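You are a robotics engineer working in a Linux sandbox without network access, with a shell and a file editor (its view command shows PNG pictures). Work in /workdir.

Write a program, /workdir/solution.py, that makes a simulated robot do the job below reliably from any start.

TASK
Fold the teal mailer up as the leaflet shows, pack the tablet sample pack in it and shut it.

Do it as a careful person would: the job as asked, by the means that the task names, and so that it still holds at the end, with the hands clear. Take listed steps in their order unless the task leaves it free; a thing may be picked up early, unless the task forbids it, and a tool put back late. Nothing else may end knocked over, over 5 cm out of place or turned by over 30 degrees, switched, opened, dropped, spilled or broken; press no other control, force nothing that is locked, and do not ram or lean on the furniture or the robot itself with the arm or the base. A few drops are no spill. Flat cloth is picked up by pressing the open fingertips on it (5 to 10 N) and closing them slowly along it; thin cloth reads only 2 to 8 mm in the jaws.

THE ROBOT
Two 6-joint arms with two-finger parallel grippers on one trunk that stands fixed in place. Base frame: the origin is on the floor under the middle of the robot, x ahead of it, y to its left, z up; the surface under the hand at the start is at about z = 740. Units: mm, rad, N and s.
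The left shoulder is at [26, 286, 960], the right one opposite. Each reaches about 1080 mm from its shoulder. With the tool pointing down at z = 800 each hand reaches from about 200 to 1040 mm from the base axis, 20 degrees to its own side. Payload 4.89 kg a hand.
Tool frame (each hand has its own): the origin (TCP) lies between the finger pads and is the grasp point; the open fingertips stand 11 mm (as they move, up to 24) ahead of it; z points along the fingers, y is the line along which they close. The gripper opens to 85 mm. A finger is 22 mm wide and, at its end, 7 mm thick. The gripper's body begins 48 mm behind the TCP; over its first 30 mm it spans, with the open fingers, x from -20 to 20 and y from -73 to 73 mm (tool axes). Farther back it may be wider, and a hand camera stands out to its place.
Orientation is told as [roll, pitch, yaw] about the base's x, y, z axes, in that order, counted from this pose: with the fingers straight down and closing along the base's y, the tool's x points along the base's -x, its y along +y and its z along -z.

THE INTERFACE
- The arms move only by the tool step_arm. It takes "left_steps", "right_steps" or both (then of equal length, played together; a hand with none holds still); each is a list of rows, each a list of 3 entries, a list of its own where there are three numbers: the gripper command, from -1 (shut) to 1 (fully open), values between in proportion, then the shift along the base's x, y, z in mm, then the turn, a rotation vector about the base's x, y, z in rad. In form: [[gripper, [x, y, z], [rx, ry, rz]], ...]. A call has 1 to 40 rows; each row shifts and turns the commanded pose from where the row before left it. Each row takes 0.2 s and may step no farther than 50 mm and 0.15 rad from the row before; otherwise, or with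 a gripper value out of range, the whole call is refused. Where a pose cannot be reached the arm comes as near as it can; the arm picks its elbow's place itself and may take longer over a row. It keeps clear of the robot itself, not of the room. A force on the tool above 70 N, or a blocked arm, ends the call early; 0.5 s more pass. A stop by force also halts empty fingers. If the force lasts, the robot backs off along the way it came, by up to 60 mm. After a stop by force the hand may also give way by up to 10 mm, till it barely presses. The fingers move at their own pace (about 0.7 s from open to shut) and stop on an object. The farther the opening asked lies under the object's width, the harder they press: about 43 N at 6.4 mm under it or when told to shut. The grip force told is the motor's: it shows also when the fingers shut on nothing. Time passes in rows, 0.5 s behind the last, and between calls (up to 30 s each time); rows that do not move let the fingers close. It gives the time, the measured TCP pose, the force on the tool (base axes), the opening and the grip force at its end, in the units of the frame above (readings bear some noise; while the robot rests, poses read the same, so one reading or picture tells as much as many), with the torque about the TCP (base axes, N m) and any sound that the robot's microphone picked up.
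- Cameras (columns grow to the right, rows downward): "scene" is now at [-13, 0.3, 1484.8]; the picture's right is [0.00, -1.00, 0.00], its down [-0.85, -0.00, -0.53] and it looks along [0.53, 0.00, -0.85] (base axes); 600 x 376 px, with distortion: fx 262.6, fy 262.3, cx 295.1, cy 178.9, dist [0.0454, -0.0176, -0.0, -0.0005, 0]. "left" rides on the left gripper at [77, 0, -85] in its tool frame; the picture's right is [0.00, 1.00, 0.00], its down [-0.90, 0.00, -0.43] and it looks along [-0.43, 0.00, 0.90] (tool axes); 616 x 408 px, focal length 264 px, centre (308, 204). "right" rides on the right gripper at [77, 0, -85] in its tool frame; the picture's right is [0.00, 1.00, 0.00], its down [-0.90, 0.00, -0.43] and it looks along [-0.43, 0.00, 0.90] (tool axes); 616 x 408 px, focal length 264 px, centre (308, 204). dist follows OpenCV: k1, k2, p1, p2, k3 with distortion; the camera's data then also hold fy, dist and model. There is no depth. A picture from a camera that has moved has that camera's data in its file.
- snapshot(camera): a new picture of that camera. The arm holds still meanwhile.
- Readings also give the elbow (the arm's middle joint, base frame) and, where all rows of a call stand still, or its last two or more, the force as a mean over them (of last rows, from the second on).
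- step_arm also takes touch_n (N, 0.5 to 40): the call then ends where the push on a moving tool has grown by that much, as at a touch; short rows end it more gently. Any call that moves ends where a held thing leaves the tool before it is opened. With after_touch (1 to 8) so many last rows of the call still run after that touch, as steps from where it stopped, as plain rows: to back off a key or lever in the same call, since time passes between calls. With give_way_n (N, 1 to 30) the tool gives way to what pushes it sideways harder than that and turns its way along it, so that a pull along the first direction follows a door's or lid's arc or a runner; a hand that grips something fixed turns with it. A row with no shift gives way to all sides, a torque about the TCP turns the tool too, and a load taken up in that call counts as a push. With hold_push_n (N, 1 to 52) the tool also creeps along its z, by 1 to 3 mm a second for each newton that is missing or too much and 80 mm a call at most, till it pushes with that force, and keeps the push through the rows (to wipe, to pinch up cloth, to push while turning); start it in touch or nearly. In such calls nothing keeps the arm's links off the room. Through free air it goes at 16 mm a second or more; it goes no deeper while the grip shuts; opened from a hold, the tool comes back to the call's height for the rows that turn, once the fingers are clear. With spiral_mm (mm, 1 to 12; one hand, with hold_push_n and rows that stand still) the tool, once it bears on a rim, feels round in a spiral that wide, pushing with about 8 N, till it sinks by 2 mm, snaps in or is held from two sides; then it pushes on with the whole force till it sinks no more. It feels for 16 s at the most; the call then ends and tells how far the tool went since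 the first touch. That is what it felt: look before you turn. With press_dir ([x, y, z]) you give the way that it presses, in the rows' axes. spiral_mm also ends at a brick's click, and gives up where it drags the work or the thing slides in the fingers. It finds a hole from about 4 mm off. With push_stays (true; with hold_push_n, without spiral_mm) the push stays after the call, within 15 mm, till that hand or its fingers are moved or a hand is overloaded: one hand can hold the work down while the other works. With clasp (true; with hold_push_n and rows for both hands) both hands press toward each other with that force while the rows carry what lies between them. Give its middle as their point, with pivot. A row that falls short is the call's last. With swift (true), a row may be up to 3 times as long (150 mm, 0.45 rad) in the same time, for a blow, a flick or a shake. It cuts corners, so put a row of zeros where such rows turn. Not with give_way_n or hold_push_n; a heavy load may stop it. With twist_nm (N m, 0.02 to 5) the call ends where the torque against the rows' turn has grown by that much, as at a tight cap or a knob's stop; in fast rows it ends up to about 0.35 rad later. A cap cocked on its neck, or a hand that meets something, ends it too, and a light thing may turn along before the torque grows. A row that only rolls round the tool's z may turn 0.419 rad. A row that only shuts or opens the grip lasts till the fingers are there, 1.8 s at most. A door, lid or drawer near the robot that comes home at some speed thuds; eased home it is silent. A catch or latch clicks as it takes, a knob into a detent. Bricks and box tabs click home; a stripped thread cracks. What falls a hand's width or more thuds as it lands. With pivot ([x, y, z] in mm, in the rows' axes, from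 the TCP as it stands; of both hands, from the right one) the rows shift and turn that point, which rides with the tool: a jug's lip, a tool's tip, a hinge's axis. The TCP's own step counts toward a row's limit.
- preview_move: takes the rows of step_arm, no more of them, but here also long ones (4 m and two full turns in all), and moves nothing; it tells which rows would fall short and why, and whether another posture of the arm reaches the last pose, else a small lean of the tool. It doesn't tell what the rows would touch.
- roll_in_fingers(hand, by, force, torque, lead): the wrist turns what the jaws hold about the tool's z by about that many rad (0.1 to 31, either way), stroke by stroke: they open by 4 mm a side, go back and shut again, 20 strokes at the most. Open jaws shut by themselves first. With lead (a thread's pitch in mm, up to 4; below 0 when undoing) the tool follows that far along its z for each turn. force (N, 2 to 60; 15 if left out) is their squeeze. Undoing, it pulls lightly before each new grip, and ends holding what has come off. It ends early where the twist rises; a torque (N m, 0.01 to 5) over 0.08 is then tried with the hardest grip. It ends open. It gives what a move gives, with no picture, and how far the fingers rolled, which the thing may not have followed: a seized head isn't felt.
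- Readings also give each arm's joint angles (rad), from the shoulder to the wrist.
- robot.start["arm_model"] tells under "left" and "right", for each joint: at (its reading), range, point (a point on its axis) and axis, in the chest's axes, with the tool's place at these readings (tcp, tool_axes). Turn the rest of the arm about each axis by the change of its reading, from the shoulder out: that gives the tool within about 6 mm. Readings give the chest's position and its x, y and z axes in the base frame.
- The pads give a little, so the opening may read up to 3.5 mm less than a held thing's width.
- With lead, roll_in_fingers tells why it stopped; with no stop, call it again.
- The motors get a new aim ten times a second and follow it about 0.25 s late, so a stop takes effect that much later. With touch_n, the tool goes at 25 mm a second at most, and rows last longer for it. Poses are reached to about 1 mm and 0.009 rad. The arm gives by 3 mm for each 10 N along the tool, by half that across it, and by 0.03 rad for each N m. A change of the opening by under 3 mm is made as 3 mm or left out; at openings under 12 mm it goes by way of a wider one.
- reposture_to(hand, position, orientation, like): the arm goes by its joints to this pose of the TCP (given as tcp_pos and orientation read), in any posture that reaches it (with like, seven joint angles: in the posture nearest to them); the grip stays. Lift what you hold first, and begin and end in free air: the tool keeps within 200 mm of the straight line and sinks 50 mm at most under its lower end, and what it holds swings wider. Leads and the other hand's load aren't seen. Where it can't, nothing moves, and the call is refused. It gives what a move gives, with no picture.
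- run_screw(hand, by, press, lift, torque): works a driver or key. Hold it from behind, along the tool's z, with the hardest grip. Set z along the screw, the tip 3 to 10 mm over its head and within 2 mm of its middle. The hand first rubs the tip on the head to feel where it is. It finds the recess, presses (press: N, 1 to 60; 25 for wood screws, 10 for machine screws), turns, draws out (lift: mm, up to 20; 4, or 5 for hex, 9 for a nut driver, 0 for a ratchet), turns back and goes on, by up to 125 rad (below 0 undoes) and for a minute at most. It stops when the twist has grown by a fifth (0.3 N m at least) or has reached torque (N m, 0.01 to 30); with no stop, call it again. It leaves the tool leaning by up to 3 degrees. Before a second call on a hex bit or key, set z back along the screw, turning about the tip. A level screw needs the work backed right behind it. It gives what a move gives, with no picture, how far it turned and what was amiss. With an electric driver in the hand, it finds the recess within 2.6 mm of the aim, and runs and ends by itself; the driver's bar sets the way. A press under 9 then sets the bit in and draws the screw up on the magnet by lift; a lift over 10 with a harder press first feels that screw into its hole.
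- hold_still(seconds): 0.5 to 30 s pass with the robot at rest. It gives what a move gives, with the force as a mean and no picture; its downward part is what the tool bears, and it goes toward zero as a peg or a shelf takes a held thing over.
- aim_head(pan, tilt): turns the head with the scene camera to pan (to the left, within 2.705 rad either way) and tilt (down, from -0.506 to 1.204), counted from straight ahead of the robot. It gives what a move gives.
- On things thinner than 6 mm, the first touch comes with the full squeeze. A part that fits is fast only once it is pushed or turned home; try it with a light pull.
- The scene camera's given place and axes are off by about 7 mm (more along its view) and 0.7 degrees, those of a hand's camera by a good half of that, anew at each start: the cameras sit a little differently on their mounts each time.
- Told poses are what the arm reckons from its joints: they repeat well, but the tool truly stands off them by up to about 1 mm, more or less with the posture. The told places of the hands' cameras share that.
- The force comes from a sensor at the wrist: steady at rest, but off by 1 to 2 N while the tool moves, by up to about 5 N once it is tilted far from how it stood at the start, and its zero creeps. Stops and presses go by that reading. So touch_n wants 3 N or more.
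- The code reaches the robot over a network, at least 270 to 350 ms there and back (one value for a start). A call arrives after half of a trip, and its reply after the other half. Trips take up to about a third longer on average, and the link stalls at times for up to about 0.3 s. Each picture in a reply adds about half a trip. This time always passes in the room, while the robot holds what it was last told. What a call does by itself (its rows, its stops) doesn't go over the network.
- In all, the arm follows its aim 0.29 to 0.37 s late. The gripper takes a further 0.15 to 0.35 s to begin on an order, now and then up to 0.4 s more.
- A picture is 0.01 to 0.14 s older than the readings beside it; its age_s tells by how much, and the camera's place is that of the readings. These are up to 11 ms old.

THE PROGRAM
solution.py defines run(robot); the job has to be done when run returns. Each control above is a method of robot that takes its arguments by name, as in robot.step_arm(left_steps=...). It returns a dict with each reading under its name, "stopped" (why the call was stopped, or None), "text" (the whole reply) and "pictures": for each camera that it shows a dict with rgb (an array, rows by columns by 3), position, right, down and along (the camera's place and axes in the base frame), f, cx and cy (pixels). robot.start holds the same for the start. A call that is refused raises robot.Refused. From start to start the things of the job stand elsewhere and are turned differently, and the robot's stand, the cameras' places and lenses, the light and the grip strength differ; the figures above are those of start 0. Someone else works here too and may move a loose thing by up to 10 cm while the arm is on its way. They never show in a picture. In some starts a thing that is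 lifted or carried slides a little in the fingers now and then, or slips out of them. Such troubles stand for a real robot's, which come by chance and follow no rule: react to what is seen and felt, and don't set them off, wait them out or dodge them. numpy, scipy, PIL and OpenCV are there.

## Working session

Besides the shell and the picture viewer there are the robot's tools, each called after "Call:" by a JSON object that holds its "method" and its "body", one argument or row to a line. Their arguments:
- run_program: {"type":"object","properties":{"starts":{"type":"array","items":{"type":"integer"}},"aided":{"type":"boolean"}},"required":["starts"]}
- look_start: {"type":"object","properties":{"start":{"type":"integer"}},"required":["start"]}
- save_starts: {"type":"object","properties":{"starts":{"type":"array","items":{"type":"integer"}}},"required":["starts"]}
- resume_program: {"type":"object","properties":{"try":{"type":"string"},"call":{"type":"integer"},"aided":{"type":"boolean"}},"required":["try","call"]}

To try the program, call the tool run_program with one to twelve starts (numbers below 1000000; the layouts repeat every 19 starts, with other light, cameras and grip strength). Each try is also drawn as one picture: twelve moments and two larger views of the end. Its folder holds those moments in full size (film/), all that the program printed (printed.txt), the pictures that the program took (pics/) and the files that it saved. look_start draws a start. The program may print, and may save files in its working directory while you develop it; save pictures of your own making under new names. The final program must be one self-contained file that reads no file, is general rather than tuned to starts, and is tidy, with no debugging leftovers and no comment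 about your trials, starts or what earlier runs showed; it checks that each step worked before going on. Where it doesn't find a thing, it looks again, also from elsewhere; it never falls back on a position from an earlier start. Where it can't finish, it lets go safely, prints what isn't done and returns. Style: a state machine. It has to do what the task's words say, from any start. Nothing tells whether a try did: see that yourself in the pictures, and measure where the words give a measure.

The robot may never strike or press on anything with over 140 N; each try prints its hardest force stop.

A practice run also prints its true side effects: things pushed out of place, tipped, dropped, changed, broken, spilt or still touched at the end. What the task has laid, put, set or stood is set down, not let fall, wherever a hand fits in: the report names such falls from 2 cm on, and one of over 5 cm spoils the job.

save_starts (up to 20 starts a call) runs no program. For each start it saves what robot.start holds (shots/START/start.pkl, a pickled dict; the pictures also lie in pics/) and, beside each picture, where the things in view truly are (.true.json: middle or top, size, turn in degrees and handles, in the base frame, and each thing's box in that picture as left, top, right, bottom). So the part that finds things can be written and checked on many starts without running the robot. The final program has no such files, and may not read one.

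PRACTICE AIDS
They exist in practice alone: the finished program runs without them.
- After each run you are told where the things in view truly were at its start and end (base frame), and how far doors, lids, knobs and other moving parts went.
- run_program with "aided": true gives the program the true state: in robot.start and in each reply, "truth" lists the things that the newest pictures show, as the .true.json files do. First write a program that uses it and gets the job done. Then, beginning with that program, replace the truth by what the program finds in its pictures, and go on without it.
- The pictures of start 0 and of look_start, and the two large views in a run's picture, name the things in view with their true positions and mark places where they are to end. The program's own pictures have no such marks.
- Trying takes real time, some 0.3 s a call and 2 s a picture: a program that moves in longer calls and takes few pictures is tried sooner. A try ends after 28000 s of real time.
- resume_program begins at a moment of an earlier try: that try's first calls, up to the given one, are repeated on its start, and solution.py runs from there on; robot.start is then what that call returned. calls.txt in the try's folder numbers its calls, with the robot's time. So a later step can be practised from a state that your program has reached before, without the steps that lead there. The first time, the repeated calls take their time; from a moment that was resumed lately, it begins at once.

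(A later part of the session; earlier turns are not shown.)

Call:
{"method": "run_program", "body": {
  "starts": [0,19,38,57,76,95],
  "aided": true
}}

```text
start 0: the program ran to its end; ended at 204 s after 41 calls; force stops 1, the hardest at 78 N; side effects: post front is still touched; post sample is still touched; picture: runs/022_start0/film.png
truly, at the start (base frame, mm): teal mailer middle [462.0, -131.0, 741.0], turned -58.0 degrees; tablet sample pack middle [451.0, 106.0, 754.0], turned -131.0 degrees; teal mailer inside top [465.0, -129.0, 743.0], turned -58.0 degrees; teal mailer left lid wing middle [549.0, 45.0, 741.0], turned to 0.0 degrees (shut 90.0, open 0.0); teal mailer tuck flap middle [669.0, 0.0, 741.0], turned to -0.0 degrees (shut 90.0, open 0.0); teal mailer right inner wall middle [559.0, -285.0, 741.0], turned to 0.0 degrees (shut 90.0, open 0.0); teal mailer right wall top middle [543.0, -260.0, 741.0], turned to 0.0 degrees (shut 90.0, open 0.0); teal mailer lid middle [602.0, -42.0, 741.0], turned to -0.0 degrees (shut 90.0, open 0.0); yellow plug middle [470.0, -544.0, 747.0], turned 0.0 degrees; teal mailer right front ear middle [453.0, -272.0, 741.0], turned to -0.0 degrees (shut 90.0, open 0.0); teal mailer right outer wall middle [526.0, -234.0, 741.0], turned to -0.0 degrees (shut 90.0, open 0.0); teal mailer left back ear middle [470.0, 10.0, 741.0], turned to 0.0 degrees (shut 90.0, open 0.0); teal mailer right back ear middle [593.0, -184.0, 741.0], turned to 0.0 degrees (shut 90.0, open 0.0); green plug middle [390.0, -544.0, 747.0], turned 0.0 degrees; red plug middle [430.0, -588.0, 747.0], turned 0.0 degrees; teal mailer back wall middle [533.0, -86.0, 741.0], turned to -0.0 degrees (shut 90.0, open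 0.0)
truly, at the end (base frame, mm): teal mailer middle [432.0, -128.0, 753.0], turned -90.0 degrees; tablet sample pack middle [460.0, 149.0, 754.0], turned -133.0 degrees; teal mailer inside top [436.0, -129.0, 754.0], turned -90.0 degrees; teal mailer front wall middle [375.0, -131.0, 780.0], turned to 89.1 degrees (shut 90.0, open 0.0); teal mailer right front ear middle [400.0, -224.0, 770.0], turned to 81.6 degrees (shut 90.0, open 0.0); teal mailer left inner wall middle [432.0, 53.0, 772.0], turned to 0.5 degrees (shut 90.0, open 0.0); teal mailer left wall top middle [432.0, 23.0, 769.0], turned to -0.5 degrees (shut 90.0, open 0.0); teal mailer right outer wall middle [432.0, -249.0, 742.0], turned to 5.0 degrees (shut 90.0, open 0.0); teal mailer right back ear middle [472.0, -226.0, 774.0], turned to 78.6 degrees (shut 90.0, open 0.0); teal mailer back wall middle [496.0, -131.0, 779.0], turned to 74.2 degrees (shut 90.0, open 0.0); teal mailer left outer wall middle [432.0, -8.0, 766.0], turned to 0.1 degrees (shut 90.0, open 0.0); teal mailer left front ear middle [400.0, -39.0, 789.0], turned to 83.9 degrees (shut 90.0, open 0.0); teal mailer right wall top middle [432.0, -280.0, 742.0], turned to 0.8 degrees (shut 90.0, open 0.0); teal mailer lid middle [519.0, -140.0, 857.0], turned to 0.5 degrees (shut 90.0, open 0.0); teal mailer right inner wall middle [432.0, -310.0, 742.0], turned to 0.3 degrees (shut 90.0, open 0.0); teal mailer left back ear middle [472.0, -37.0, 794.0], turned to 76.8 degrees (shut 90.0, open 0.0)
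truly, parts that move: teal mailer left lid wing turns from 90 (shut) to 0 (open) degrees: 0 at the start, 0 to 0.7 on the way, 0.6 at the end; teal mailer tuck flap turns from 90 (shut) to 0 (open) degrees: -0 at the start, -0 to 1 on the way, 1 at the end; teal mailer right inner wall turns from 90 (shut) to 0 (open) degrees: 0 at the start, 0 to 0.3 on the way, 0.3 at the end; teal mailer right wall top turns from 90 (shut) to 0 (open) degrees: 0 at the start, 0 to 0.8 on the way, 0.8 at the end; teal mailer lid turns from 90 (shut) to 0 (open) degrees: -0 at the start, -0.1 to 10.9 on the way, 0.5 at the end; teal mailer right front ear turns from 90 (shut) to 0 (open) degrees: -0 at the start, -4.1 to 151.1 on the way, 81.6 at the end; teal mailer right outer wall turns from 90 (shut) to 0 (open) degrees: -0 at the start, -0 to 5 on the way, 5 at the end; teal mailer left back ear turns from 90 (shut) to 0 (open) degrees: 0 at the start, -5.7 to 142.2 on the way, 76.8 at the end

start 19: the program ran to its end; ended at 227 s after 64 calls; force stops 0; side effects: none; picture: runs/022_start19/film.png
truly, at the start (base frame, mm): teal mailer middle [462.0, -131.0, 741.0], turned -58.0 degrees; tablet sample pack middle [451.0, 106.0, 754.0], turned -131.0 degrees; teal mailer inside top [465.0, -129.0, 743.0], turned -58.0 degrees; teal mailer left lid wing middle [549.0, 45.0, 741.0], turned to 0.0 degrees (shut 90.0, open 0.0); teal mailer left back ear middle [470.0, 10.0, 741.0], turned to 0.0 degrees (shut 90.0, open 0.0); teal mailer lid middle [602.0, -42.0, 741.0], turned to -0.0 degrees (shut 90.0, open 0.0); teal mailer tuck flap middle [669.0, 0.0, 741.0], turned to -0.0 degrees (shut 90.0, open 0.0); teal mailer back wall middle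 [533.0, -86.0, 741.0], turned to -0.0 degrees (shut 90.0, open 0.0); teal mailer left wall top middle [381.0, -3.0, 741.0], turned to 0.0 degrees (shut 90.0, open 0.0); teal mailer left inner wall middle [364.0, 23.0, 741.0], turned to 0.0 degrees (shut 90.0, open 0.0); teal mailer left outer wall middle [397.0, -29.0, 741.0], turned to -0.0 degrees (shut 90.0, open 0.0); teal mailer right inner wall middle [559.0, -285.0, 741.0], turned to 0.0 degrees (shut 90.0, open 0.0); teal mailer right wall top middle [543.0, -260.0, 741.0], turned to 0.0 degrees (shut 90.0, open 0.0); teal mailer right outer wall middle [526.0, -234.0, 741.0], turned to -0.0 degrees (shut 90.0, open 0.0); teal mailer right front ear middle [453.0, -272.0, 741.0], turned to -0.0 degrees (shut 90.0, open 0.0); teal mailer right back ear middle [593.0, -184.0, 741.0], turned to 0.0 degrees (shut 90.0, open 0.0)
truly, at the end (base frame, mm): teal mailer middle [432.0, -126.0, 741.0], turned -90.0 degrees; tablet sample pack middle [660.0, 150.0, 754.0], turned 180.0 degrees; teal mailer inside top [436.0, -126.0, 743.0], turned -90.0 degrees; teal mailer left wall top middle [432.0, 4.0, 786.0], turned to 35.2 degrees (shut 90.0, open 0.0); teal mailer right wall top middle [432.0, -254.0, 788.0], turned to 35.3 degrees (shut 90.0, open 0.0); teal mailer left inner wall middle [432.0, -19.0, 803.0], turned to 67.5 degrees (shut 90.0, open 0.0); teal mailer right inner wall middle [432.0, -230.0, 803.0], turned to 68.0 degrees (shut 90.0, open 0.0); teal mailer left lid wing middle [504.0, -24.0, 852.0], turned to 0.7 degrees (shut 90.0, open 0.0); teal mailer right lid wing middle [504.0, -228.0, 852.0], turned to 0.0 degrees (shut 90.0, open 0.0); teal mailer left outer wall middle [432.0, -14.0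, 762.0], turned to 48.5 degrees (shut 90.0, open 0.0); teal mailer right outer wall middle [432.0, -237.0, 763.0], turned to 51.0 degrees (shut 90.0, open 0.0); teal mailer left front ear middle [397.0, -33.0, 770.0], turned to 82.2 degrees (shut 90.0, open 0.0); teal mailer right front ear middle [397.0, -219.0, 770.0], turned to 83.2 degrees (shut 90.0, open 0.0); teal mailer left back ear middle [468.0, -32.0, 771.0], turned to 79.4 degrees (shut 90.0, open 0.0); teal mailer right back ear middle [468.0, -220.0, 771.0], turned to 80.2 degrees (shut 90.0, open 0.0); teal mailer tuck flap middle [514.0, -126.0, 928.0], turned to 0.9 degrees (shut 90.0, open 0.0)
truly, parts that move: teal mailer left lid wing turns from 90 (shut) to 0 (open) degrees: 0 at the start, 0 to 0.8 on the way, 0.7 at the end; teal mailer left back ear turns from 90 (shut) to 0 (open) degrees: 0 at the start, -20.2 to 145.6 on the way, 79.4 at the end; teal mailer lid turns from 90 (shut) to 0 (open) degrees: -0 at the start, -0.1 to 11 on the way, 0.3 at the end; teal mailer tuck flap turns from 90 (shut) to 0 (open) degrees: -0 at the start, -0 to 1 on the way, 0.9 at the end; teal mailer back wall turns from 90 (shut) to 0 (open) degrees: -0 at the start, -0 to 145.1 on the way, 81.9 at the end; teal mailer left wall top turns from 90 (shut) to 0 (open) degrees: 0 at the start, -0.6 to 62.8 on the way, 35.2 at the end; teal mailer left inner wall turns from 90 (shut) to 0 (open) degrees: 0 at the start, 0 to 116.4 on the way, 67.5 at the end; teal mailer left outer wall turns from 90 (shut) to 0 (open) degrees: -0 at the start, -0 to 90.5 on the way, 48.5 at the end

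start 38: the program ran to its end; ended at 207 s after 46 calls; force stops 0; side effects: none; picture: runs/022_start38/film.png
truly, at the start (base frame, mm): teal mailer middle [462.0, -131.0, 741.0], turned -58.0 degrees; tablet sample pack middle [450.0, 107.0, 754.0], turned -131.0 degrees; teal mailer inside top [465.0, -129.0, 743.0], turned -58.0 degrees; teal mailer right inner wall middle [559.0, -285.0, 741.0], turned to 0.0 degrees (shut 90.0, open 0.0); teal mailer left lid wing middle [549.0, 45.0, 741.0], turned to 0.0 degrees (shut 90.0, open 0.0); teal mailer right wall top middle [543.0, -259.0, 741.0], turned to 0.0 degrees (shut 90.0, open 0.0); teal mailer right outer wall middle [526.0, -233.0, 741.0], turned to -0.0 degrees (shut 90.0, open 0.0); teal mailer right back ear middle [593.0, -184.0, 741.0], turned to 0.0 degrees (shut 90.0, open 0.0); teal mailer left back ear middle [470.0, 10.0, 741.0], turned to 0.0 degrees (shut 90.0, open 0.0); teal mailer right front ear middle [453.0, -272.0, 741.0], turned to -0.0 degrees (shut 90.0, open 0.0); teal mailer lid middle [602.0, -42.0, 741.0], turned to -0.0 degrees (shut 90.0, open 0.0); teal mailer tuck flap middle [669.0, 0.0, 741.0], turned to -0.0 degrees (shut 90.0, open 0.0); mailer leaflet middle [844.0, -129.0, 873.0], turned -81.0 degrees; teal mailer right lid wing middle [658.0, -128.0, 741.0], turned to 0.0 degrees (shut 90.0, open 0.0); teal mailer back wall middle [533.0, -86.0, 741.0], turned to -0.0 degrees (shut 90.0, open 0.0); teal mailer left wall top middle [381.0, -3.0, 741.0], turned to 0.0 degrees (shut 90.0, open 0.0)
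truly, at the end (base frame, mm): teal mailer middle [464.0, -131.0, 742.0], turned -57.0 degrees; tablet sample pack middle [660.0, 151.0, 754.0], turned 180.0 degrees; teal mailer inside top [468.0, -128.0, 743.0], turned -57.0 degrees; teal mailer right back ear middle [596.0, -182.0, 742.0], turned to 0.0 degrees (shut 90.0, open 0.0); teal mailer right lid wing middle [660.0, -126.0, 742.0], turned to -0.0 degrees (shut 90.0, open 0.0); teal mailer left inner wall middle [366.0, 23.0, 742.0], turned to 0.2 degrees (shut 90.0, open 0.0); teal mailer left wall top middle [382.0, -3.0, 742.0], turned to -0.2 degrees (shut 90.0, open 0.0); teal mailer back wall middle [535.0, -85.0, 742.0], turned to 0.1 degrees (shut 90.0, open 0.0); teal mailer right outer wall middle [530.0, -232.0, 742.0], turned to 0.4 degrees (shut 90.0, open 0.0); teal mailer right wall top middle [546.0, -258.0, 742.0], turned to -0.0 degrees (shut 90.0, open 0.0); teal mailer left outer wall middle [399.0, -29.0, 742.0], turned to -0.0 degrees (shut 90.0, open 0.0); teal mailer lid middle [604.0, -41.0, 742.0], turned to -0.1 degrees (shut 90.0, open 0.0); teal mailer left back ear middle [472.0, 11.0, 742.0], turned to 0.0 degrees (shut 90.0, open 0.0); teal mailer right inner wall middle [563.0, -284.0, 742.0], turned to -0.0 degrees (shut 90.0, open 0.0); teal mailer left front ear middle [333.0, -79.0, 743.0], turned to -0.0 degrees (shut 90.0, open 0.0); mailer leaflet middle [855.0, -127.0, 873.0], turned -80.0 degrees
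truly, parts that move: teal mailer right inner wall turns from 90 (shut) to 0 (open) degrees: 0 at the start, 0 to 0 on the way, -0 at the end; teal mailer left lid wing turns from 90 (shut) to 0 (open) degrees: 0 at the start, 0 to 0 on the way, -0 at the end; teal mailer right wall top turns from 90 (shut) to 0 (open) degrees: 0 at the start, 0 to 0 on the way, -0 at the end; teal mailer right outer wall turns from 90 (shut) to 0 (open) degrees: -0 at the start, -0 to 0.6 on the way, 0.4 at the end; teal mailer right back ear turns from 90 (shut) to 0 (open) degrees: 0 at the start, 0 to 0 on the way, 0 at the end; teal mailer left back ear turns from 90 (shut) to 0 (open) degrees: 0 at the start, 0 to 0 on the way, 0 at the end; teal mailer right front ear turns from 90 (shut) to 0 (open) degrees: -0 at the start, -0 to -0 on the way, 0 at the end; teal mailer lid turns from 90 (shut) to 0 (open) degrees: -0 at the start, -0.2 to -0 on the way, -0.1 at the end

start 57: the program ran to its end; ended at 224 s after 65 calls; force stops 0; side effects: post sample was dropped, not set down; tablet sample pack was let fall 9 cm into its place; picture: runs/022_start57/film.png
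truly, at the start (base frame, mm): teal mailer middle [462.0, -131.0, 741.0], turned -58.0 degrees; tablet sample pack middle [451.0, 106.0, 754.0], turned -131.0 degrees; teal mailer inside top [465.0, -129.0, 743.0], turned -58.0 degrees; teal mailer right inner wall middle [559.0, -285.0, 741.0], turned to 0.0 degrees (shut 90.0, open 0.0); teal mailer right wall top middle [543.0, -260.0, 741.0], turned to 0.0 degrees (shut 90.0, open 0.0); teal mailer left lid wing middle [549.0, 45.0, 741.0], turned to 0.0 degrees (shut 90.0, open 0.0); teal mailer right outer wall middle [526.0, -234.0, 741.0], turned to -0.0 degrees (shut 90.0, open 0.0); teal mailer tuck flap middle [669.0, 0.0, 741.0], turned to -0.0 degrees (shut 90.0, open 0.0); yellow plug middle [470.0, -544.0, 747.0], turned 0.0 degrees; teal mailer right back ear middle [593.0, -184.0, 741.0], turned to 0.0 degrees (shut 90.0, open 0.0); teal mailer right front ear middle [453.0, -272.0, 741.0], turned to -0.0 degrees (shut 90.0, open 0.0); teal mailer lid middle [602.0, -42.0, 741.0], turned to -0.0 degrees (shut 90.0, open 0.0); teal mailer left back ear middle [470.0, 10.0, 741.0], turned to 0.0 degrees (shut 90.0, open 0.0); mailer leaflet middle [843.0, -129.0, 873.0], turned -81.0 degrees; teal mailer right lid wing middle [658.0, -128.0, 741.0], turned to 0.0 degrees (shut 90.0, open 0.0); red plug middle [430.0, -588.0, 747.0], turned 0.0 degrees
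truly, at the end (base frame, mm): teal mailer middle [430.0, -124.0, 741.0], turned -89.0 degrees; tablet sample pack middle [573.0, 144.0, 754.0], turned -162.0 degrees; teal mailer inside top [434.0, -124.0, 743.0], turned -89.0 degrees; teal mailer left inner wall middle [427.0, 4.0, 811.0], turned to 1.5 degrees (shut 90.0, open 0.0); teal mailer right inner wall middle [432.0, -248.0, 812.0], turned to 1.5 degrees (shut 90.0, open 0.0); teal mailer right wall top middle [432.0, -256.0, 783.0], turned to 59.8 degrees (shut 90.0, open 0.0); teal mailer left wall top middle [427.0, 10.0, 782.0], turned to 58.5 degrees (shut 90.0, open 0.0); teal mailer left lid wing middle [505.0, -20.0, 851.0], turned to 0.6 degrees (shut 90.0, open 0.0); teal mailer right lid wing middle [509.0, -225.0, 851.0], turned to 0.0 degrees (shut 90.0, open 0.0); teal mailer right outer wall middle [432.0, -237.0, 761.0], turned to 43.7 degrees (shut 90.0, open 0.0); teal mailer left outer wall middle [428.0, -10.0, 760.0], turned to 41.6 degrees (shut 90.0, open 0.0); teal mailer right front ear middle [361.0, -236.0, 767.0], turned to -32.9 degrees (shut 90.0, open 0.0); teal mailer left front ear middle [357.0, -14.0, 767.0], turned to -30.9 degrees (shut 90.0, open 0.0); teal mailer left back ear middle [466.0, -27.0, 772.0], turned to 75.7 degrees (shut 90.0, open 0.0); teal mailer right back ear middle [469.0, -218.0, 772.0], turned to 79.7 degrees (shut 90.0, open 0.0); teal mailer tuck flap middle [520.0, -122.0, 927.0], turned to 0.9 degrees (shut 90.0, open 0.0)
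truly, parts that move: teal mailer right inner wall turns from 90 (shut) to 0 (open) degrees: 0 at the start, -1.5 to 12.7 on the way, 1.5 at the end; teal mailer right wall top turns from 90 (shut) to 0 (open) degrees: 0 at the start, 0 to 102.4 on the way, 59.8 at the end; teal mailer left lid wing turns from 90 (shut) to 0 (open) degrees: 0 at the start, 0 to 0.7 on the way, 0.6 at the end; teal mailer right outer wall turns from 90 (shut) to 0 (open) degrees: -0 at the start, -0 to 89.7 on the way, 43.7 at the end; teal mailer tuck flap turns from 90 (shut) to 0 (open) degrees: -0 at the start, -0 to 1 on the way, 0.9 at the end; teal mailer right back ear turns from 90 (shut) to 0 (open) degrees: 0 at the start, -27.9 to 147.7 on the way, 79.7 at the end; teal mailer right front ear turns from 90 (shut) to 0 (open) degrees: -0 at the start, -68.2 to -0 on the way, -32.9 at the end; teal mailer lid turns from 90 (shut) to 0 (open) degrees: -0 at the start, -0.2 to 10.7 on the way, 0.4 at the end

start 76: the program ran to its end; ended at 245 s after 65 calls; force stops 0; side effects: none; picture: runs/022_start76/film.png
truly, at the start (base frame, mm): teal mailer middle [462.0, -131.0, 741.0], turned -58.0 degrees; tablet sample pack middle [451.0, 106.0, 754.0], turned -131.0 degrees; teal mailer inside top [465.0, -129.0, 743.0], turned -58.0 degrees; teal mailer right inner wall middle [559.0, -285.0, 741.0], turned to 0.0 degrees (shut 90.0, open 0.0); teal mailer right wall top middle [543.0, -260.0, 741.0], turned to 0.0 degrees (shut 90.0, open 0.0); teal mailer left lid wing middle [549.0, 45.0, 741.0], turned to 0.0 degrees (shut 90.0, open 0.0); teal mailer right outer wall middle [526.0, -234.0, 741.0], turned to -0.0 degrees (shut 90.0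, open 0.0); teal mailer right back ear middle [593.0, -184.0, 741.0], turned to 0.0 degrees (shut 90.0, open 0.0); teal mailer right front ear middle [453.0, -272.0, 741.0], turned to -0.0 degrees (shut 90.0, open 0.0); teal mailer left back ear middle [470.0, 10.0, 741.0], turned to 0.0 degrees (shut 90.0, open 0.0); teal mailer right lid wing middle [658.0, -128.0, 741.0], turned to 0.0 degrees (shut 90.0, open 0.0); teal mailer left inner wall middle [364.0, 23.0, 741.0], turned to 0.0 degrees (shut 90.0, open 0.0); teal mailer tuck flap middle [669.0, 0.0, 741.0], turned to -0.0 degrees (shut 90.0, open 0.0); teal mailer left wall top middle [381.0, -3.0, 741.0], turned to 0.0 degrees (shut 90.0, open 0.0); teal mailer lid middle [602.0, -42.0, 741.0], turned to -0.0 degrees (shut 90.0, open 0.0); teal mailer back wall middle [533.0, -86.0, 741.0], turned to -0.0 degrees (shut 90.0, open 0.0)
truly, at the end (base frame, mm): teal mailer middle [435.0, -120.0, 741.0], turned -89.0 degrees; tablet sample pack middle [660.0, 150.0, 754.0], turned -180.0 degrees; teal mailer inside top [439.0, -120.0, 743.0], turned -89.0 degrees; teal mailer left inner wall middle [433.0, -1.0, 796.0], turned to 8.1 degrees (shut 90.0, open 0.0); teal mailer right wall top middle [437.0, -248.0, 788.0], turned to 36.5 degrees (shut 90.0, open 0.0); teal mailer left lid wing middle [505.0, -17.0, 852.0], turned to 0.4 degrees (shut 90.0, open 0.0); teal mailer right lid wing middle [508.0, -221.0, 852.0], turned to 0.0 degrees (shut 90.0, open 0.0); teal mailer right inner wall middle [437.0, -224.0, 803.0], turned to 67.1 degrees (shut 90.0, open 0.0); teal mailer left wall top middle [433.0, 18.0, 772.0], turned to 91.9 degrees (shut 90.0, open 0.0); teal mailer left front ear middle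 [365.0, -10.0, 768.0], turned to -27.1 degrees (shut 90.0, open 0.0); teal mailer right outer wall middle [437.0, -231.0, 763.0], turned to 51.2 degrees (shut 90.0, open 0.0); teal mailer left outer wall middle [433.0, -3.0, 756.0], turned to 30.4 degrees (shut 90.0, open 0.0); teal mailer right front ear middle [364.0, -230.0, 768.0], turned to -41.9 degrees (shut 90.0, open 0.0); teal mailer right back ear middle [473.0, -214.0, 771.0], turned to 80.4 degrees (shut 90.0, open 0.0); teal mailer left back ear middle [502.0, -6.0, 766.0], turned to -20.1 degrees (shut 90.0, open 0.0); teal mailer tuck flap middle [516.0, -119.0, 929.0], turned to 0.9 degrees (shut 90.0, open 0.0)
truly, parts that move: teal mailer right inner wall turns from 90 (shut) to 0 (open) degrees: 0 at the start, 0 to 115.3 on the way, 67.1 at the end; teal mailer right wall top turns from 90 (shut) to 0 (open) degrees: 0 at the start, 0 to 65 on the way, 36.5 at the end; teal mailer left lid wing turns from 90 (shut) to 0 (open) degrees: 0 at the start, 0 to 0.4 on the way, 0.4 at the end; teal mailer right outer wall turns from 90 (shut) to 0 (open) degrees: -0 at the start, -0 to 90 on the way, 51.2 at the end; teal mailer right back ear turns from 90 (shut) to 0 (open) degrees: 0 at the start, -43.1 to 139.8 on the way, 80.4 at the end; teal mailer right front ear turns from 90 (shut) to 0 (open) degrees: -0 at the start, -73.8 to -0 on the way, -41.9 at the end; teal mailer left back ear turns from 90 (shut) to 0 (open) degrees: 0 at the start, -43.1 to 2.8 on the way, -20.1 at the end; teal mailer right lid wing turns from 90 (shut) to 0 (open) degrees: 0 at the start, 0 to 0 on the way, 0 at the end

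start 95: the program ran to its end; ended at 234 s after 64 calls; force stops 0; side effects: none; picture: runs/022_start95/film.png
truly, at the start (base frame, mm): teal mailer middle [462.0, -131.0, 741.0], turned -58.0 degrees; tablet sample pack middle [451.0, 106.0, 754.0], turned -131.0 degrees; teal mailer inside top [465.0, -129.0, 743.0], turned -58.0 degrees; teal mailer right inner wall middle [559.0, -285.0, 741.0], turned to 0.0 degrees (shut 90.0, open 0.0); teal mailer right wall top middle [543.0, -260.0, 741.0], turned to 0.0 degrees (shut 90.0, open 0.0); teal mailer right front ear middle [453.0, -272.0, 741.0], turned to -0.0 degrees (shut 90.0, open 0.0); teal mailer right outer wall middle [526.0, -234.0, 741.0], turned to -0.0 degrees (shut 90.0, open 0.0); yellow plug middle [470.0, -544.0, 747.0], turned 0.0 degrees; teal mailer right back ear middle [593.0, -184.0, 741.0], turned to 0.0 degrees (shut 90.0, open 0.0); green plug middle [390.0, -544.0, 747.0], turned 0.0 degrees; red plug middle [430.0, -588.0, 747.0], turned 0.0 degrees; teal mailer front wall middle [391.0, -176.0, 741.0], turned to 0.0 degrees (shut 90.0, open 0.0); teal mailer left lid wing middle [549.0, 45.0, 741.0], turned to 0.0 degrees (shut 90.0, open 0.0); blue plug middle [350.0, -588.0, 747.0], turned 0.0 degrees; teal mailer right lid wing middle [658.0, -128.0, 741.0], turned to 0.0 degrees (shut 90.0, open 0.0); teal mailer back wall middle [533.0, -86.0, 741.0], turned to -0.0 degrees (shut 90.0, open 0.0)
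truly, at the end (base frame, mm): teal mailer middle [383.0, -302.0, 741.0], turned -114.0 degrees; tablet sample pack middle [661.0, 150.0, 754.0], turned 180.0 degrees; teal mailer inside top [387.0, -304.0, 743.0], turned -114.0 degrees; teal mailer right lid wing middle [407.0, -425.0, 851.0], turned to 0.0 degrees (shut 90.0, open 0.0); teal mailer tuck flap middle [460.0, -337.0, 928.0], turned to -0.2 degrees (shut 90.0, open 0.0); teal mailer lid middle [449.0, -332.0, 850.0], turned to -0.9 degrees (shut 90.0, open 0.0); teal mailer right back ear middle [404.0, -434.0, 766.0], turned to -32.6 degrees (shut 90.0, open 0.0); teal mailer right outer wall middle [333.0, -413.0, 741.0], turned to -0.0 degrees (shut 90.0, open 0.0); teal mailer right front ear middle [272.0, -373.0, 767.0], turned to -36.2 degrees (shut 90.0, open 0.0); teal mailer right wall top middle [320.0, -441.0, 742.0], turned to 0.9 degrees (shut 90.0, open 0.0); teal mailer right inner wall middle [308.0, -468.0, 742.0], turned to 0.8 degrees (shut 90.0, open 0.0); teal mailer back wall middle [438.0, -327.0, 769.0], turned to 82.0 degrees (shut 90.0, open 0.0); teal mailer front wall middle [330.0, -279.0, 769.0], turned to 87.2 degrees (shut 90.0, open 0.0); green plug middle [390.0, -544.0, 747.0], turned 0.0 degrees; teal mailer left inner wall middle [437.0, -183.0, 786.0], turned to 11.9 degrees (shut 90.0, open 0.0); teal mailer left wall top middle [443.0, -170.0, 759.0], turned to 92.6 degrees (shut 90.0, open 0.0)
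truly, parts that move: teal mailer right inner wall turns from 90 (shut) to 0 (open) degrees: 0 at the start, 0 to 1.1 on the way, 0.8 at the end; teal mailer right wall top turns from 90 (shut) to 0 (open) degrees: 0 at the start, 0 to 5.9 on the way, 0.9 at the end; teal mailer right front ear turns from 90 (shut) to 0 (open) degrees: -0 at the start, -72.3 to -0 on the way, -36.2 at the end; teal mailer right outer wall turns from 90 (shut) to 0 (open) degrees: -0 at the start, -4.9 to 4.5 on the way, -0 at the end; teal mailer right back ear turns from 90 (shut) to 0 (open) degrees: 0 at the start, -62.3 to 0 on the way, -32.6 at the end; teal mailer front wall turns from 90 (shut) to 0 (open) degrees: 0 at the start, 0 to 159 on the way, 87.2 at the end; teal mailer left lid wing turns from 90 (shut) to 0 (open) degrees: 0 at the start, 0 to 7.3 on the way, 7.3 at the end; teal mailer right lid wing turns from 90 (shut) to 0 (open) degrees: 0 at the start, 0 to 0 on the way, 0 at the end
```

```bash
cd /workdir; for s in 0 19 38 57 76 95; do echo "== $s"; grep -E "^[0-9]+ [0-9]+$|over|held|front up|back up|TROUBLE" runs/022_start$s/log.txt | cut -c1-170; done; echo; sed -n '/back up/,$p' runs/022_start19/log.txt | cut -c1-200; tail -3 runs/022_start0/log.txt | cut -c1-300;  cat runs/022_start38/log.txt | cut -c1-200; tail -3 runs/022_start38/calls.txt
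```

```text
== 0
6 30
 31.7 over      l[-5, 1, 30] e14 w0 r[0, -3, 8] e3 w0 [1, 3, 1] 0 0 F=136 Lfe=-2 Rfe=-2
 62.5 held      l[-4, 1, 30] e14 w0 r[1, -3, 7] e2 w0 [2, 3, 1] 0 0 F=137 Lfe=-4 Rfe=-4
 66.2 front up  l[0, -1, -2] e1 w0 r[0, 0, 0] e1 w0 [1, 3, 2] 0 0 F=81
110.8 over      l[-3, -4, 35] e14 w72 r[1, 2, 9] e3 w0 [-3, 1, 1] 0 0 B=137 F=81 Lbe=-2 Rbe=-2
141.6 held      l[-2, -4, 34] e14 w72 r[1, 2, 6] e2 w0 [-3, 0, 1] 0 0 B=138 F=81 Lbe=-6 Rbe=-6
144.3 back up   l[-2, -4, 35] e13 w72 r[1, 0, 0] e1 w0 [-3, 0, 2] 0 0 B=81 F=81
TROUBLE stopped in row 9 (left hand): the force on the tool passed its limit at 78 N (the readings are from after the stop); the commanded pose is now the measured one
== 19
12 5
 31.6 over      l[-3, 0, 29] e14 w0 r[-1, -3, 13] e6 w0 [1, 3, 1] 0 0 F=141 Lfe=-12 Rfe=-12
 37.5 held      l[-3, 0, 29] e14 w0 r[-1, -2, 11] e5 w0 [1, 3, 1] 0 0 F=143 Lfe=-18 Rfe=-18
 41.7 front up  l[1, -2, 1] e2 w0 r[0, 0, 0] e2 w0 [1, 3, 2] 0 0 F=83 Lfe=-5 Rfe=-5
 86.3 over      l[3, -3, 29] e12 w76 r[0, 6, 14] e7 w0 [-4, 1, 1] 0 0 B=141 F=83 Lbe=-7 Lfe=-5 Rbe=-7 Rfe=-5
 92.2 held      l[2, -3, 28] e12 w76 r[0, 3, 9] e4 w0 [-4, 1, 1] 0 0 B=145 F=83 Lbe=-20 Lfe=-5 Rbe=-20 Rfe=-5
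 95.1 back up   l[3, -3, 29] e12 w76 r[-2, -1, -1] e1 w0 [-4, 1, 2] 0 0 B=84 F=83 Lbe=-7 Lfe=-5 Rbe=-7 Rfe=-5
== 38
12 30
 30.6 over      l[-3, 1, 26] e13 w0 r[0, -1, -1] e1 w0 [1, 3, 1] 0 0 F=3
 61.4 held      l[-2, 0, 26] e13 w0 r[0, -1, -1] e1 w0 [2, 3, 1] 0 0 F=3
 65.3 front up  l[1, 0, -1] e2 w0 r[-1, 0, 0] e1 w0 [1, 2, 1] 0 0 F=3
109.6 over      l[-5, -2, 31] e12 w73 r[0, 1, 0] e2 w0 [0, 0, 2] 1 0 F=3
140.4 held      l[-5, -2, 31] e12 w73 r[0, 1, 0] e2 w0 [0, 0, 2] 1 0 F=3
143.3 back up   l[-5, -2, 31] e12 w73 r[0, 2, 0] e2 w0 [0, 0, 2] 1 0 F=3
TROUBLE stopped in row 7 (left hand): the arm was blocked (arm near the other arm); the commanded pose is now the measured one
== 57
18 5
 31.4 over      l[-4, 4, 25] e13 w0 r[-1, -8, 19] e7 w0 [1, 5, 1] 0 0 F=146 Lfe=-24 Rfe=-24
 37.2 held      l[-4, 3, 25] e13 w0 r[-1, -2, 12] e5 w0 [1, 5, 1] 0 0 F=151 Lfe=-47 Rfe=-47
 41.0 front up  l[-1, -2, -1] e1 w0 r[0, -1, 0] e2 w0 [0, 4, 2] 0 0 F=88 Lfe=-22 Rfe=-22
 83.5 over      l[-1, -4, 27] e10 w78 r[3, 7, 22] e11 w0 [-5, 1, 1] 1 0 B=142 F=88 Lbe=-9 Lfe=-22 Rbe=-9 Rfe=-22
 89.3 held      l[-1, -4, 27] e10 w78 r[2, 2, 13] e7 w0 [-5, 1, 1] 1 0 B=148 F=88 Lbe=-28 Lfe=-22 Rbe=-28 Rfe=-22
 92.0 back up   l[-1, -4, 28] e10 w78 r[0, 2, 0] e2 w0 [-5, 1, 2] 1 0 B=85 F=88 Lbe=-11 Lfe=-22 Rbe=-11 Rfe=-22
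== 76
18 15
 32.1 over      l[-3, 2, 29] e13 w0 r[-1, -6, 19] e7 w0 [1, 3, 1] 0 0 F=147 Lfe=-26 Rfe=-26
 47.9 held      l[-2, 1, 29] e13 w0 r[0, 0, 11] e4 w0 [1, 3, 1] 0 0 F=152 Lfe=-50 Rfe=-50
 52.0 front up  l[1, -1, 0] e1 w0 r[0, 0, 0] e1 w0 [1, 3, 2] 0 0 F=91 Lfe=-26 Rfe=-26
 97.2 over      l[-1, -4, 30] e12 w75 r[2, 7, 22] e10 w0 [-4, 1, 1] 1 0 B=143 F=91 Lbe=-11 Lfe=-26 Rbe=-11 Rfe=-26
113.0 held      l[-1, -4, 30] e12 w75 r[1, 1, 10] e4 w0 [-4, 1, 1] 1 0 B=152 F=91 Lbe=-43 Lfe=-26 Rbe=-43 Rfe=-26
115.8 back up   l[-1, -4, 30] e12 w75 r[0, -1, 0] e1 w0 [-4, 1, 2] 1 0 B=91 F=91 Lbe=-21 Lfe=-26 Rbe=-21 Rfe=-26
== 95
24 10
 31.8 over      l[-4, 4, 28] e13 w0 r[0, -9, 24] e10 w0 [1, 4, 1] 0 0 F=151 Lfe=-40 Rfe=-40
 42.6 held      l[-4, 4, 29] e13 w0 r[-1, -2, 13] e5 w0 [1, 4, 1] 0 0 F=159 Lfe=-72 Rfe=-72
 46.6 front up  l[-1, 1, 0] e1 w0 r[0, 0, 0] e1 w0 [1, 4, 1] 0 0 F=95 Lfe=-41 Rfe=-41
 91.8 over      l[-1, -3, 30] e11 w76 r[3, 8, 30] e14 w0 [-4, 0, 1] 1 0 B=145 F=90 Lbe=-16 Lfe=-41 Rbe=-16 Rfe=-41
102.7 held      l[0, -3, 30] e11 w76 r[1, 2, 13] e6 w0 [-4, 0, 1] 1 0 B=157 F=90 Lbe=-62 Lfe=-41 lid=-7 Rbe=-62 Rfe=-41
105.8 back up   l[0, -3, 30] e11 w76 r[0, 0, -2] e1 w0 [-4, 0, 2] 1 0 B=94 F=90 Lbe=-33 Lfe=-41 Rbe=-33 Rfe=-41

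 95.1 back up   l[3, -3, 29] e12 w76 r[-2, -1, -1] e1 w0 [-4, 1, 2] 0 0 B=84 F=83 Lbe=-7 Lfe=-5 Rbe=-7 Rfe=-5
113.3 ear       l[-3, -2, 16] e6 w3 r[1, 0, 1] e1 w0 [0, 1, 2] 0 0 B=78 F=90 Lbe=-7 Lfe=-5 Rbe=145 Rfe=-5
121.4 ear       l[-2, -1, 15] e6 w3 r[1, 1, 1] e1 w0 [0, 1, 2] 0 0 B=78 F=90 Lbe=-7 Lfe=-5 Rbe=78 Rfe=153
125.3 ears      l[0, -1, 16] e6 w3 r[0, 0, 0] e1 w0 [0, 1, 2] 0 0 B=78 F=90 Lbe=-7 Lfe=-5 Rbe=78 Rfe=83
142.1 ear       l[3, -1, -1] e1 w0 r[1, -3, 18] e7 w3 [0, 0, 2] 0 0 B=78 F=90 Lbe=146 Lfe=-5 Rbe=78 Rfe=83
150.1 ear       l[3, 0, -1] e0 w0 r[2, -4, 21] e7 w3 [0, 0, 2] 0 0 B=78 F=90 Lbe=79 Lfe=151 Rbe=78 Rfe=83
153.9 ears      l[2, 0, -1] e1 w0 r[2, -3, 20] e7 w3 [0, 0, 2] 0 0 B=78 F=90 Lbe=79 Lfe=82 Rbe=78 Rfe=83
153.9 ears      l[2, 0, -1] e1 w0 r[2, -3, 20] e7 w3 [0, 0, 2] 0 0 B=78 F=90 Lbe=79 Lfe=82 Rbe=78 Rfe=83
158.1 tilted    l[3, 0, -1] e1 w0 r[0, 0, 0] e1 w3 [1, -1, 13] 0 6 B=78 F=89 Lbe=79 Lfe=82 Rbe=78 Rfe=83 Row=5
160.3 under     l[2, 0, -2] e1 w0 r[2, -4, 25] e8 w3 [0, -1, 2] 0 0 B=78 F=90 Lbe=79 Lfe=82 Liw=4 Low=10 Lwt=5 Rbe=78 Rfe=83
164.6 outer up  l[0, 0, 1] e1 w0 r[2, -4, 24] e8 w3 [0, -1, 1] 0 0 B=77 F=90 Lbe=93 Lfe=90 Liw=13 Low=90 Lwt=43 Rbe=78 Rfe=83
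169.6 rolled    l[-3, 0, 9] e4 w18 r[2, -2, 21] e8 w3 [0, -1, 1] 0 0 B=80 F=90 Lbe=90 Lfe=90 Liw=105 Low=89 Lwt=60 Rbe=78 Rfe=83
171.7 pinched   l[-1, 1, 5] e2 w12 r[2, -3, 23] e8 w3 [0, -1, 1] 0 0 B=81 F=90 Lbe=90 Lfe=90 Liw=114 Low=90 Lwt=62 Rbe=78 Rfe=83
176.1 seated    l[-1, -1, 2] e0 w10 r[3, -4, 24] e8 w3 [0, 0, 1] 0 0 B=82 F=90 Lbe=90 Lfe=90 Liw=116 Low=90 Lwt=63 Rbe=78 Rfe=83
179.0 side      l[0, 1, 0] e1 w30 r[2, -4, 23] e8 w3 [0, 0, 2] 0 0 B=82 F=90 Lbe=80 Lfe=87 Liw=68 Low=51 Lwt=35 Rbe=78 Rfe=83
196.5 tilted    l[1, 0, 0] e1 w3 r[0, 0, 0] e1 w0 [-2, 0, 12] 0 6 B=80 F=89 Lbe=79 Lfe=86 Liw=68 Low=50 Lwt=35 Rbe=78 Rfe=83
198.8 under     l[-6, -2, 19] e9 w3 r[2, 1, 0] e1 w0 [-1, 0, 2] 0 0 B=80 F=90 Lbe=79 Lfe=87 Liw=68 Low=50 Lwt=35 Rbe=78 Rfe=83 Riw=5 Row=10 Rwt=5
203.1 outer up  l[-5, -2, 20] e9 w3 r[3, 1, 2] e0 w0 [0, 1, 2] 0 0 B=78 F=90 Lbe=79 Lfe=87 Liw=68 Low=50 Lwt=35 Rbe=93 Rfe=90 Riw=13 Row=90 Rwt=43
208.1 rolled    l[-4, -2, 18] e9 w3 r[1, 0, 6] e3 w17 [0, 1, 1] 0 0 B=80 F=90 Lbe=79 Lfe=86 Liw=68 Low=50 Lwt=35 Rbe=89 Rfe=90 Riw=105 Row=89 Rwt=62
210.2 pinched   l[-4, -1, 17] e9 w3 r[0, 3, 1] e1 w10 [0, 1, 2] 0 0 B=81 F=90 Lbe=79 Lfe=86 Liw=68 Low=49 Lwt=35 Rbe=90 Rfe=90 Riw=115 Row=90 Rwt=63
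213.8 seated    l[-4, 0, 21] e9 w3 r[3, 0, 4] e3 w9 [0, 1, 1] 0 0 B=82 F=90 Lbe=80 Lfe=86 Liw=68 Low=49 Lwt=35 Rbe=90 Rfe=90 Riw=117 Row=90 Rwt=62
217.4 side      l[-3, 0, 20] e9 w3 r[0, 0, 0] e1 w30 [0, 1, 2] 0 0 B=82 F=90 Lbe=79 Lfe=86 Liw=68 Low=49 Lwt=35 Rbe=82 Rfe=87 Riw=70 Row=58 Rwt=36
224.9 end       l[2, 0, -1] e1 w0 r[0, 0, 1] e1 w0 [0, 1, 1] 0 0 B=82 F=84 Lbe=79 Lfe=82 Liw=68 Low=48 Lwt=35 Rbe=80 Rfe=83 Riw=68 Row=51 Rwt=35
201.3 ears      l[0, 0, -1] e0 w0 r[4, -1, 17] e7 w3 [0, 1, 2] 0 0 B=74 F=90 Lbe=77 Lfe=84 Rbe=79 Rfe=82
TROUBLE stopped in row 9 (left hand): the force on the tool passed its limit at 78 N (the readings are from after the stop); the commanded pose is now the measured one
204.3 trouble   l[-3, -4, 8] e0 w0 r[0, 0, 1] e0 w3 [1, 1, 13] 0 6 B=74 F=89 Lbe=77 Lfe=84 Rbe=79 Rfe=82 Row=5
12 30
  5.2 picked    l[0, 0, -1] e1 w52 r[0, 1, -1] e0 w85 [0, 0, 1] 0 0 
 23.1 creased   l[-3, 1, 26] e13 w0 r[0, -1, -1] e1 w40 [1, 3, 1] 0 0 F=3
 25.0 let go    l[-4, 1, 26] e13 w0 r[0, 0, -1] e1 w40 [1, 3, 1] 0 0 F=3
 30.6 over      l[-3, 1, 26] e13 w0 r[0, -1, -1] e1 w0 [1, 3, 1] 0 0 F=3
 61.4 held      l[-2, 0, 26] e13 w0 r[0, -1, -1] e1 w0 [2, 3, 1] 0 0 F=3
 65.3 front up  l[1, 0, -1] e2 w0 r[-1, 0, 0] e1 w0 [1, 2, 1] 0 0 F=3
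 75.5 gripped   l[0, 0, 0] e1 w0 r[-1, 0, 0] e2 w0 [0, 0, 1] 0 0 F=3
 77.7 carried   l[0, 0, 0] e1 w0 r[-1, 0, 0] e2 w0 [1, 34, 1] 32 0 F=3
 81.4 tilted    l[0, 0, 0] e1 w0 r[-1, 2, 3] e2 w60 [-1, 1, 1] 1 0 F=3
 89.8 under     l[-7, -1, 26] e13 w0 r[-2, 2, 2] e2 w60 [-1, 1, 1] 1 0 F=3
 93.7 raised    l[-6, 0, 27] e13 w0 r[-2, 1, 3] e2 w61 [-1, 1, 1] 1 0 F=3
102.6 hold      l[-6, -2, 31] e12 w73 r[0, 1, 0] e2 w0 [-1, 1, 2] 1 0 F=3
109.6 over      l[-5, -2, 31] e12 w73 r[0, 1, 0] e2 w0 [0, 0, 2] 1 0 F=3
140.4 held      l[-5, -2, 31] e12 w73 r[0, 1, 0] e2 w0 [0, 0, 2] 1 0 F=3
143.3 back up   l[-5, -2, 31] e12 w73 r[0, 2, 0] e2 w0 [0, 0, 2] 1 0 F=3
151.3 ear       l[0, 0, 0] e103 w50 r[0, 2, 2] e228 w0 [0, 0, 2] 0 0 F=3
159.0 ear       l[-1, 0, 0] e103 w50 r[0, 3, 1] e202 w0 [0, 0, 2] 0 0 F=3
162.5 ears      l[0, -1, 0] e103 w50 r[0, 1, 0] e202 w0 [0, 0, 2] 0 0 F=3
176.4 ear       l[-1, 0, 0] e102 w0 r[0, -1, 0] e248 w50 [0, 0, 2] 0 0 F=3
184.1 ear       l[-1, 0, 0] e102 w0 r[1, -2, 0] e248 w50 [0, 0, 2] 0 0 F=3
188.0 ears      l[-1, -1, 0] e103 w0 r[1, -2, 0] e248 w50 [0, 0, 2] 0 0 F=3
188.0 ears      l[-1, -1, 0] e103 w0 r[1, -2, 0] e248 w50 [0, 0, 2] 0 0 F=3
190.0 tilted    l[-1, -1, 0] e193 w0 r[1, -2, 0] e249 w0 [0, 0, 2] 0 0 F=3
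192.2 under     l[-1, -1, 0] e193 w0 r[1, -1, 0] e248 w0 [0, 0, 2] 0 0 F=3
196.3 outer up  l[-1, -1, 1] e194 w0 r[1, -2, 0] e248 w0 [0, 0, 2] 0 0 F=3
199.9 rolled    l[0, 0, 0] e195 w26 r[1, -1, -1] e248 w0 [0, 0, 2] 0 0 F=3
201.8 pinched   l[0, 0, 1] e195 w10 r[1, -1, -1] e248 w0 [0, 0, 2] 0 0 F=3
203.8 seated    l[0, 0, 0] e195 w10 r[1, -1, -1] e248 w0 [0, 0, 2] 0 0 F=3
TROUBLE stopped in row 7 (left hand): the arm was blocked (arm near the other arm); the commanded pose is now the measured one
206.4 trouble   l[0, 0, 1] e0 w30 r[1, -2, 0] e0 w0 [0, 0, 2] 0 0 F=3
44 201.8 s step_arm
45 203.8 s step_arm
46 206.4 s step_arm
```

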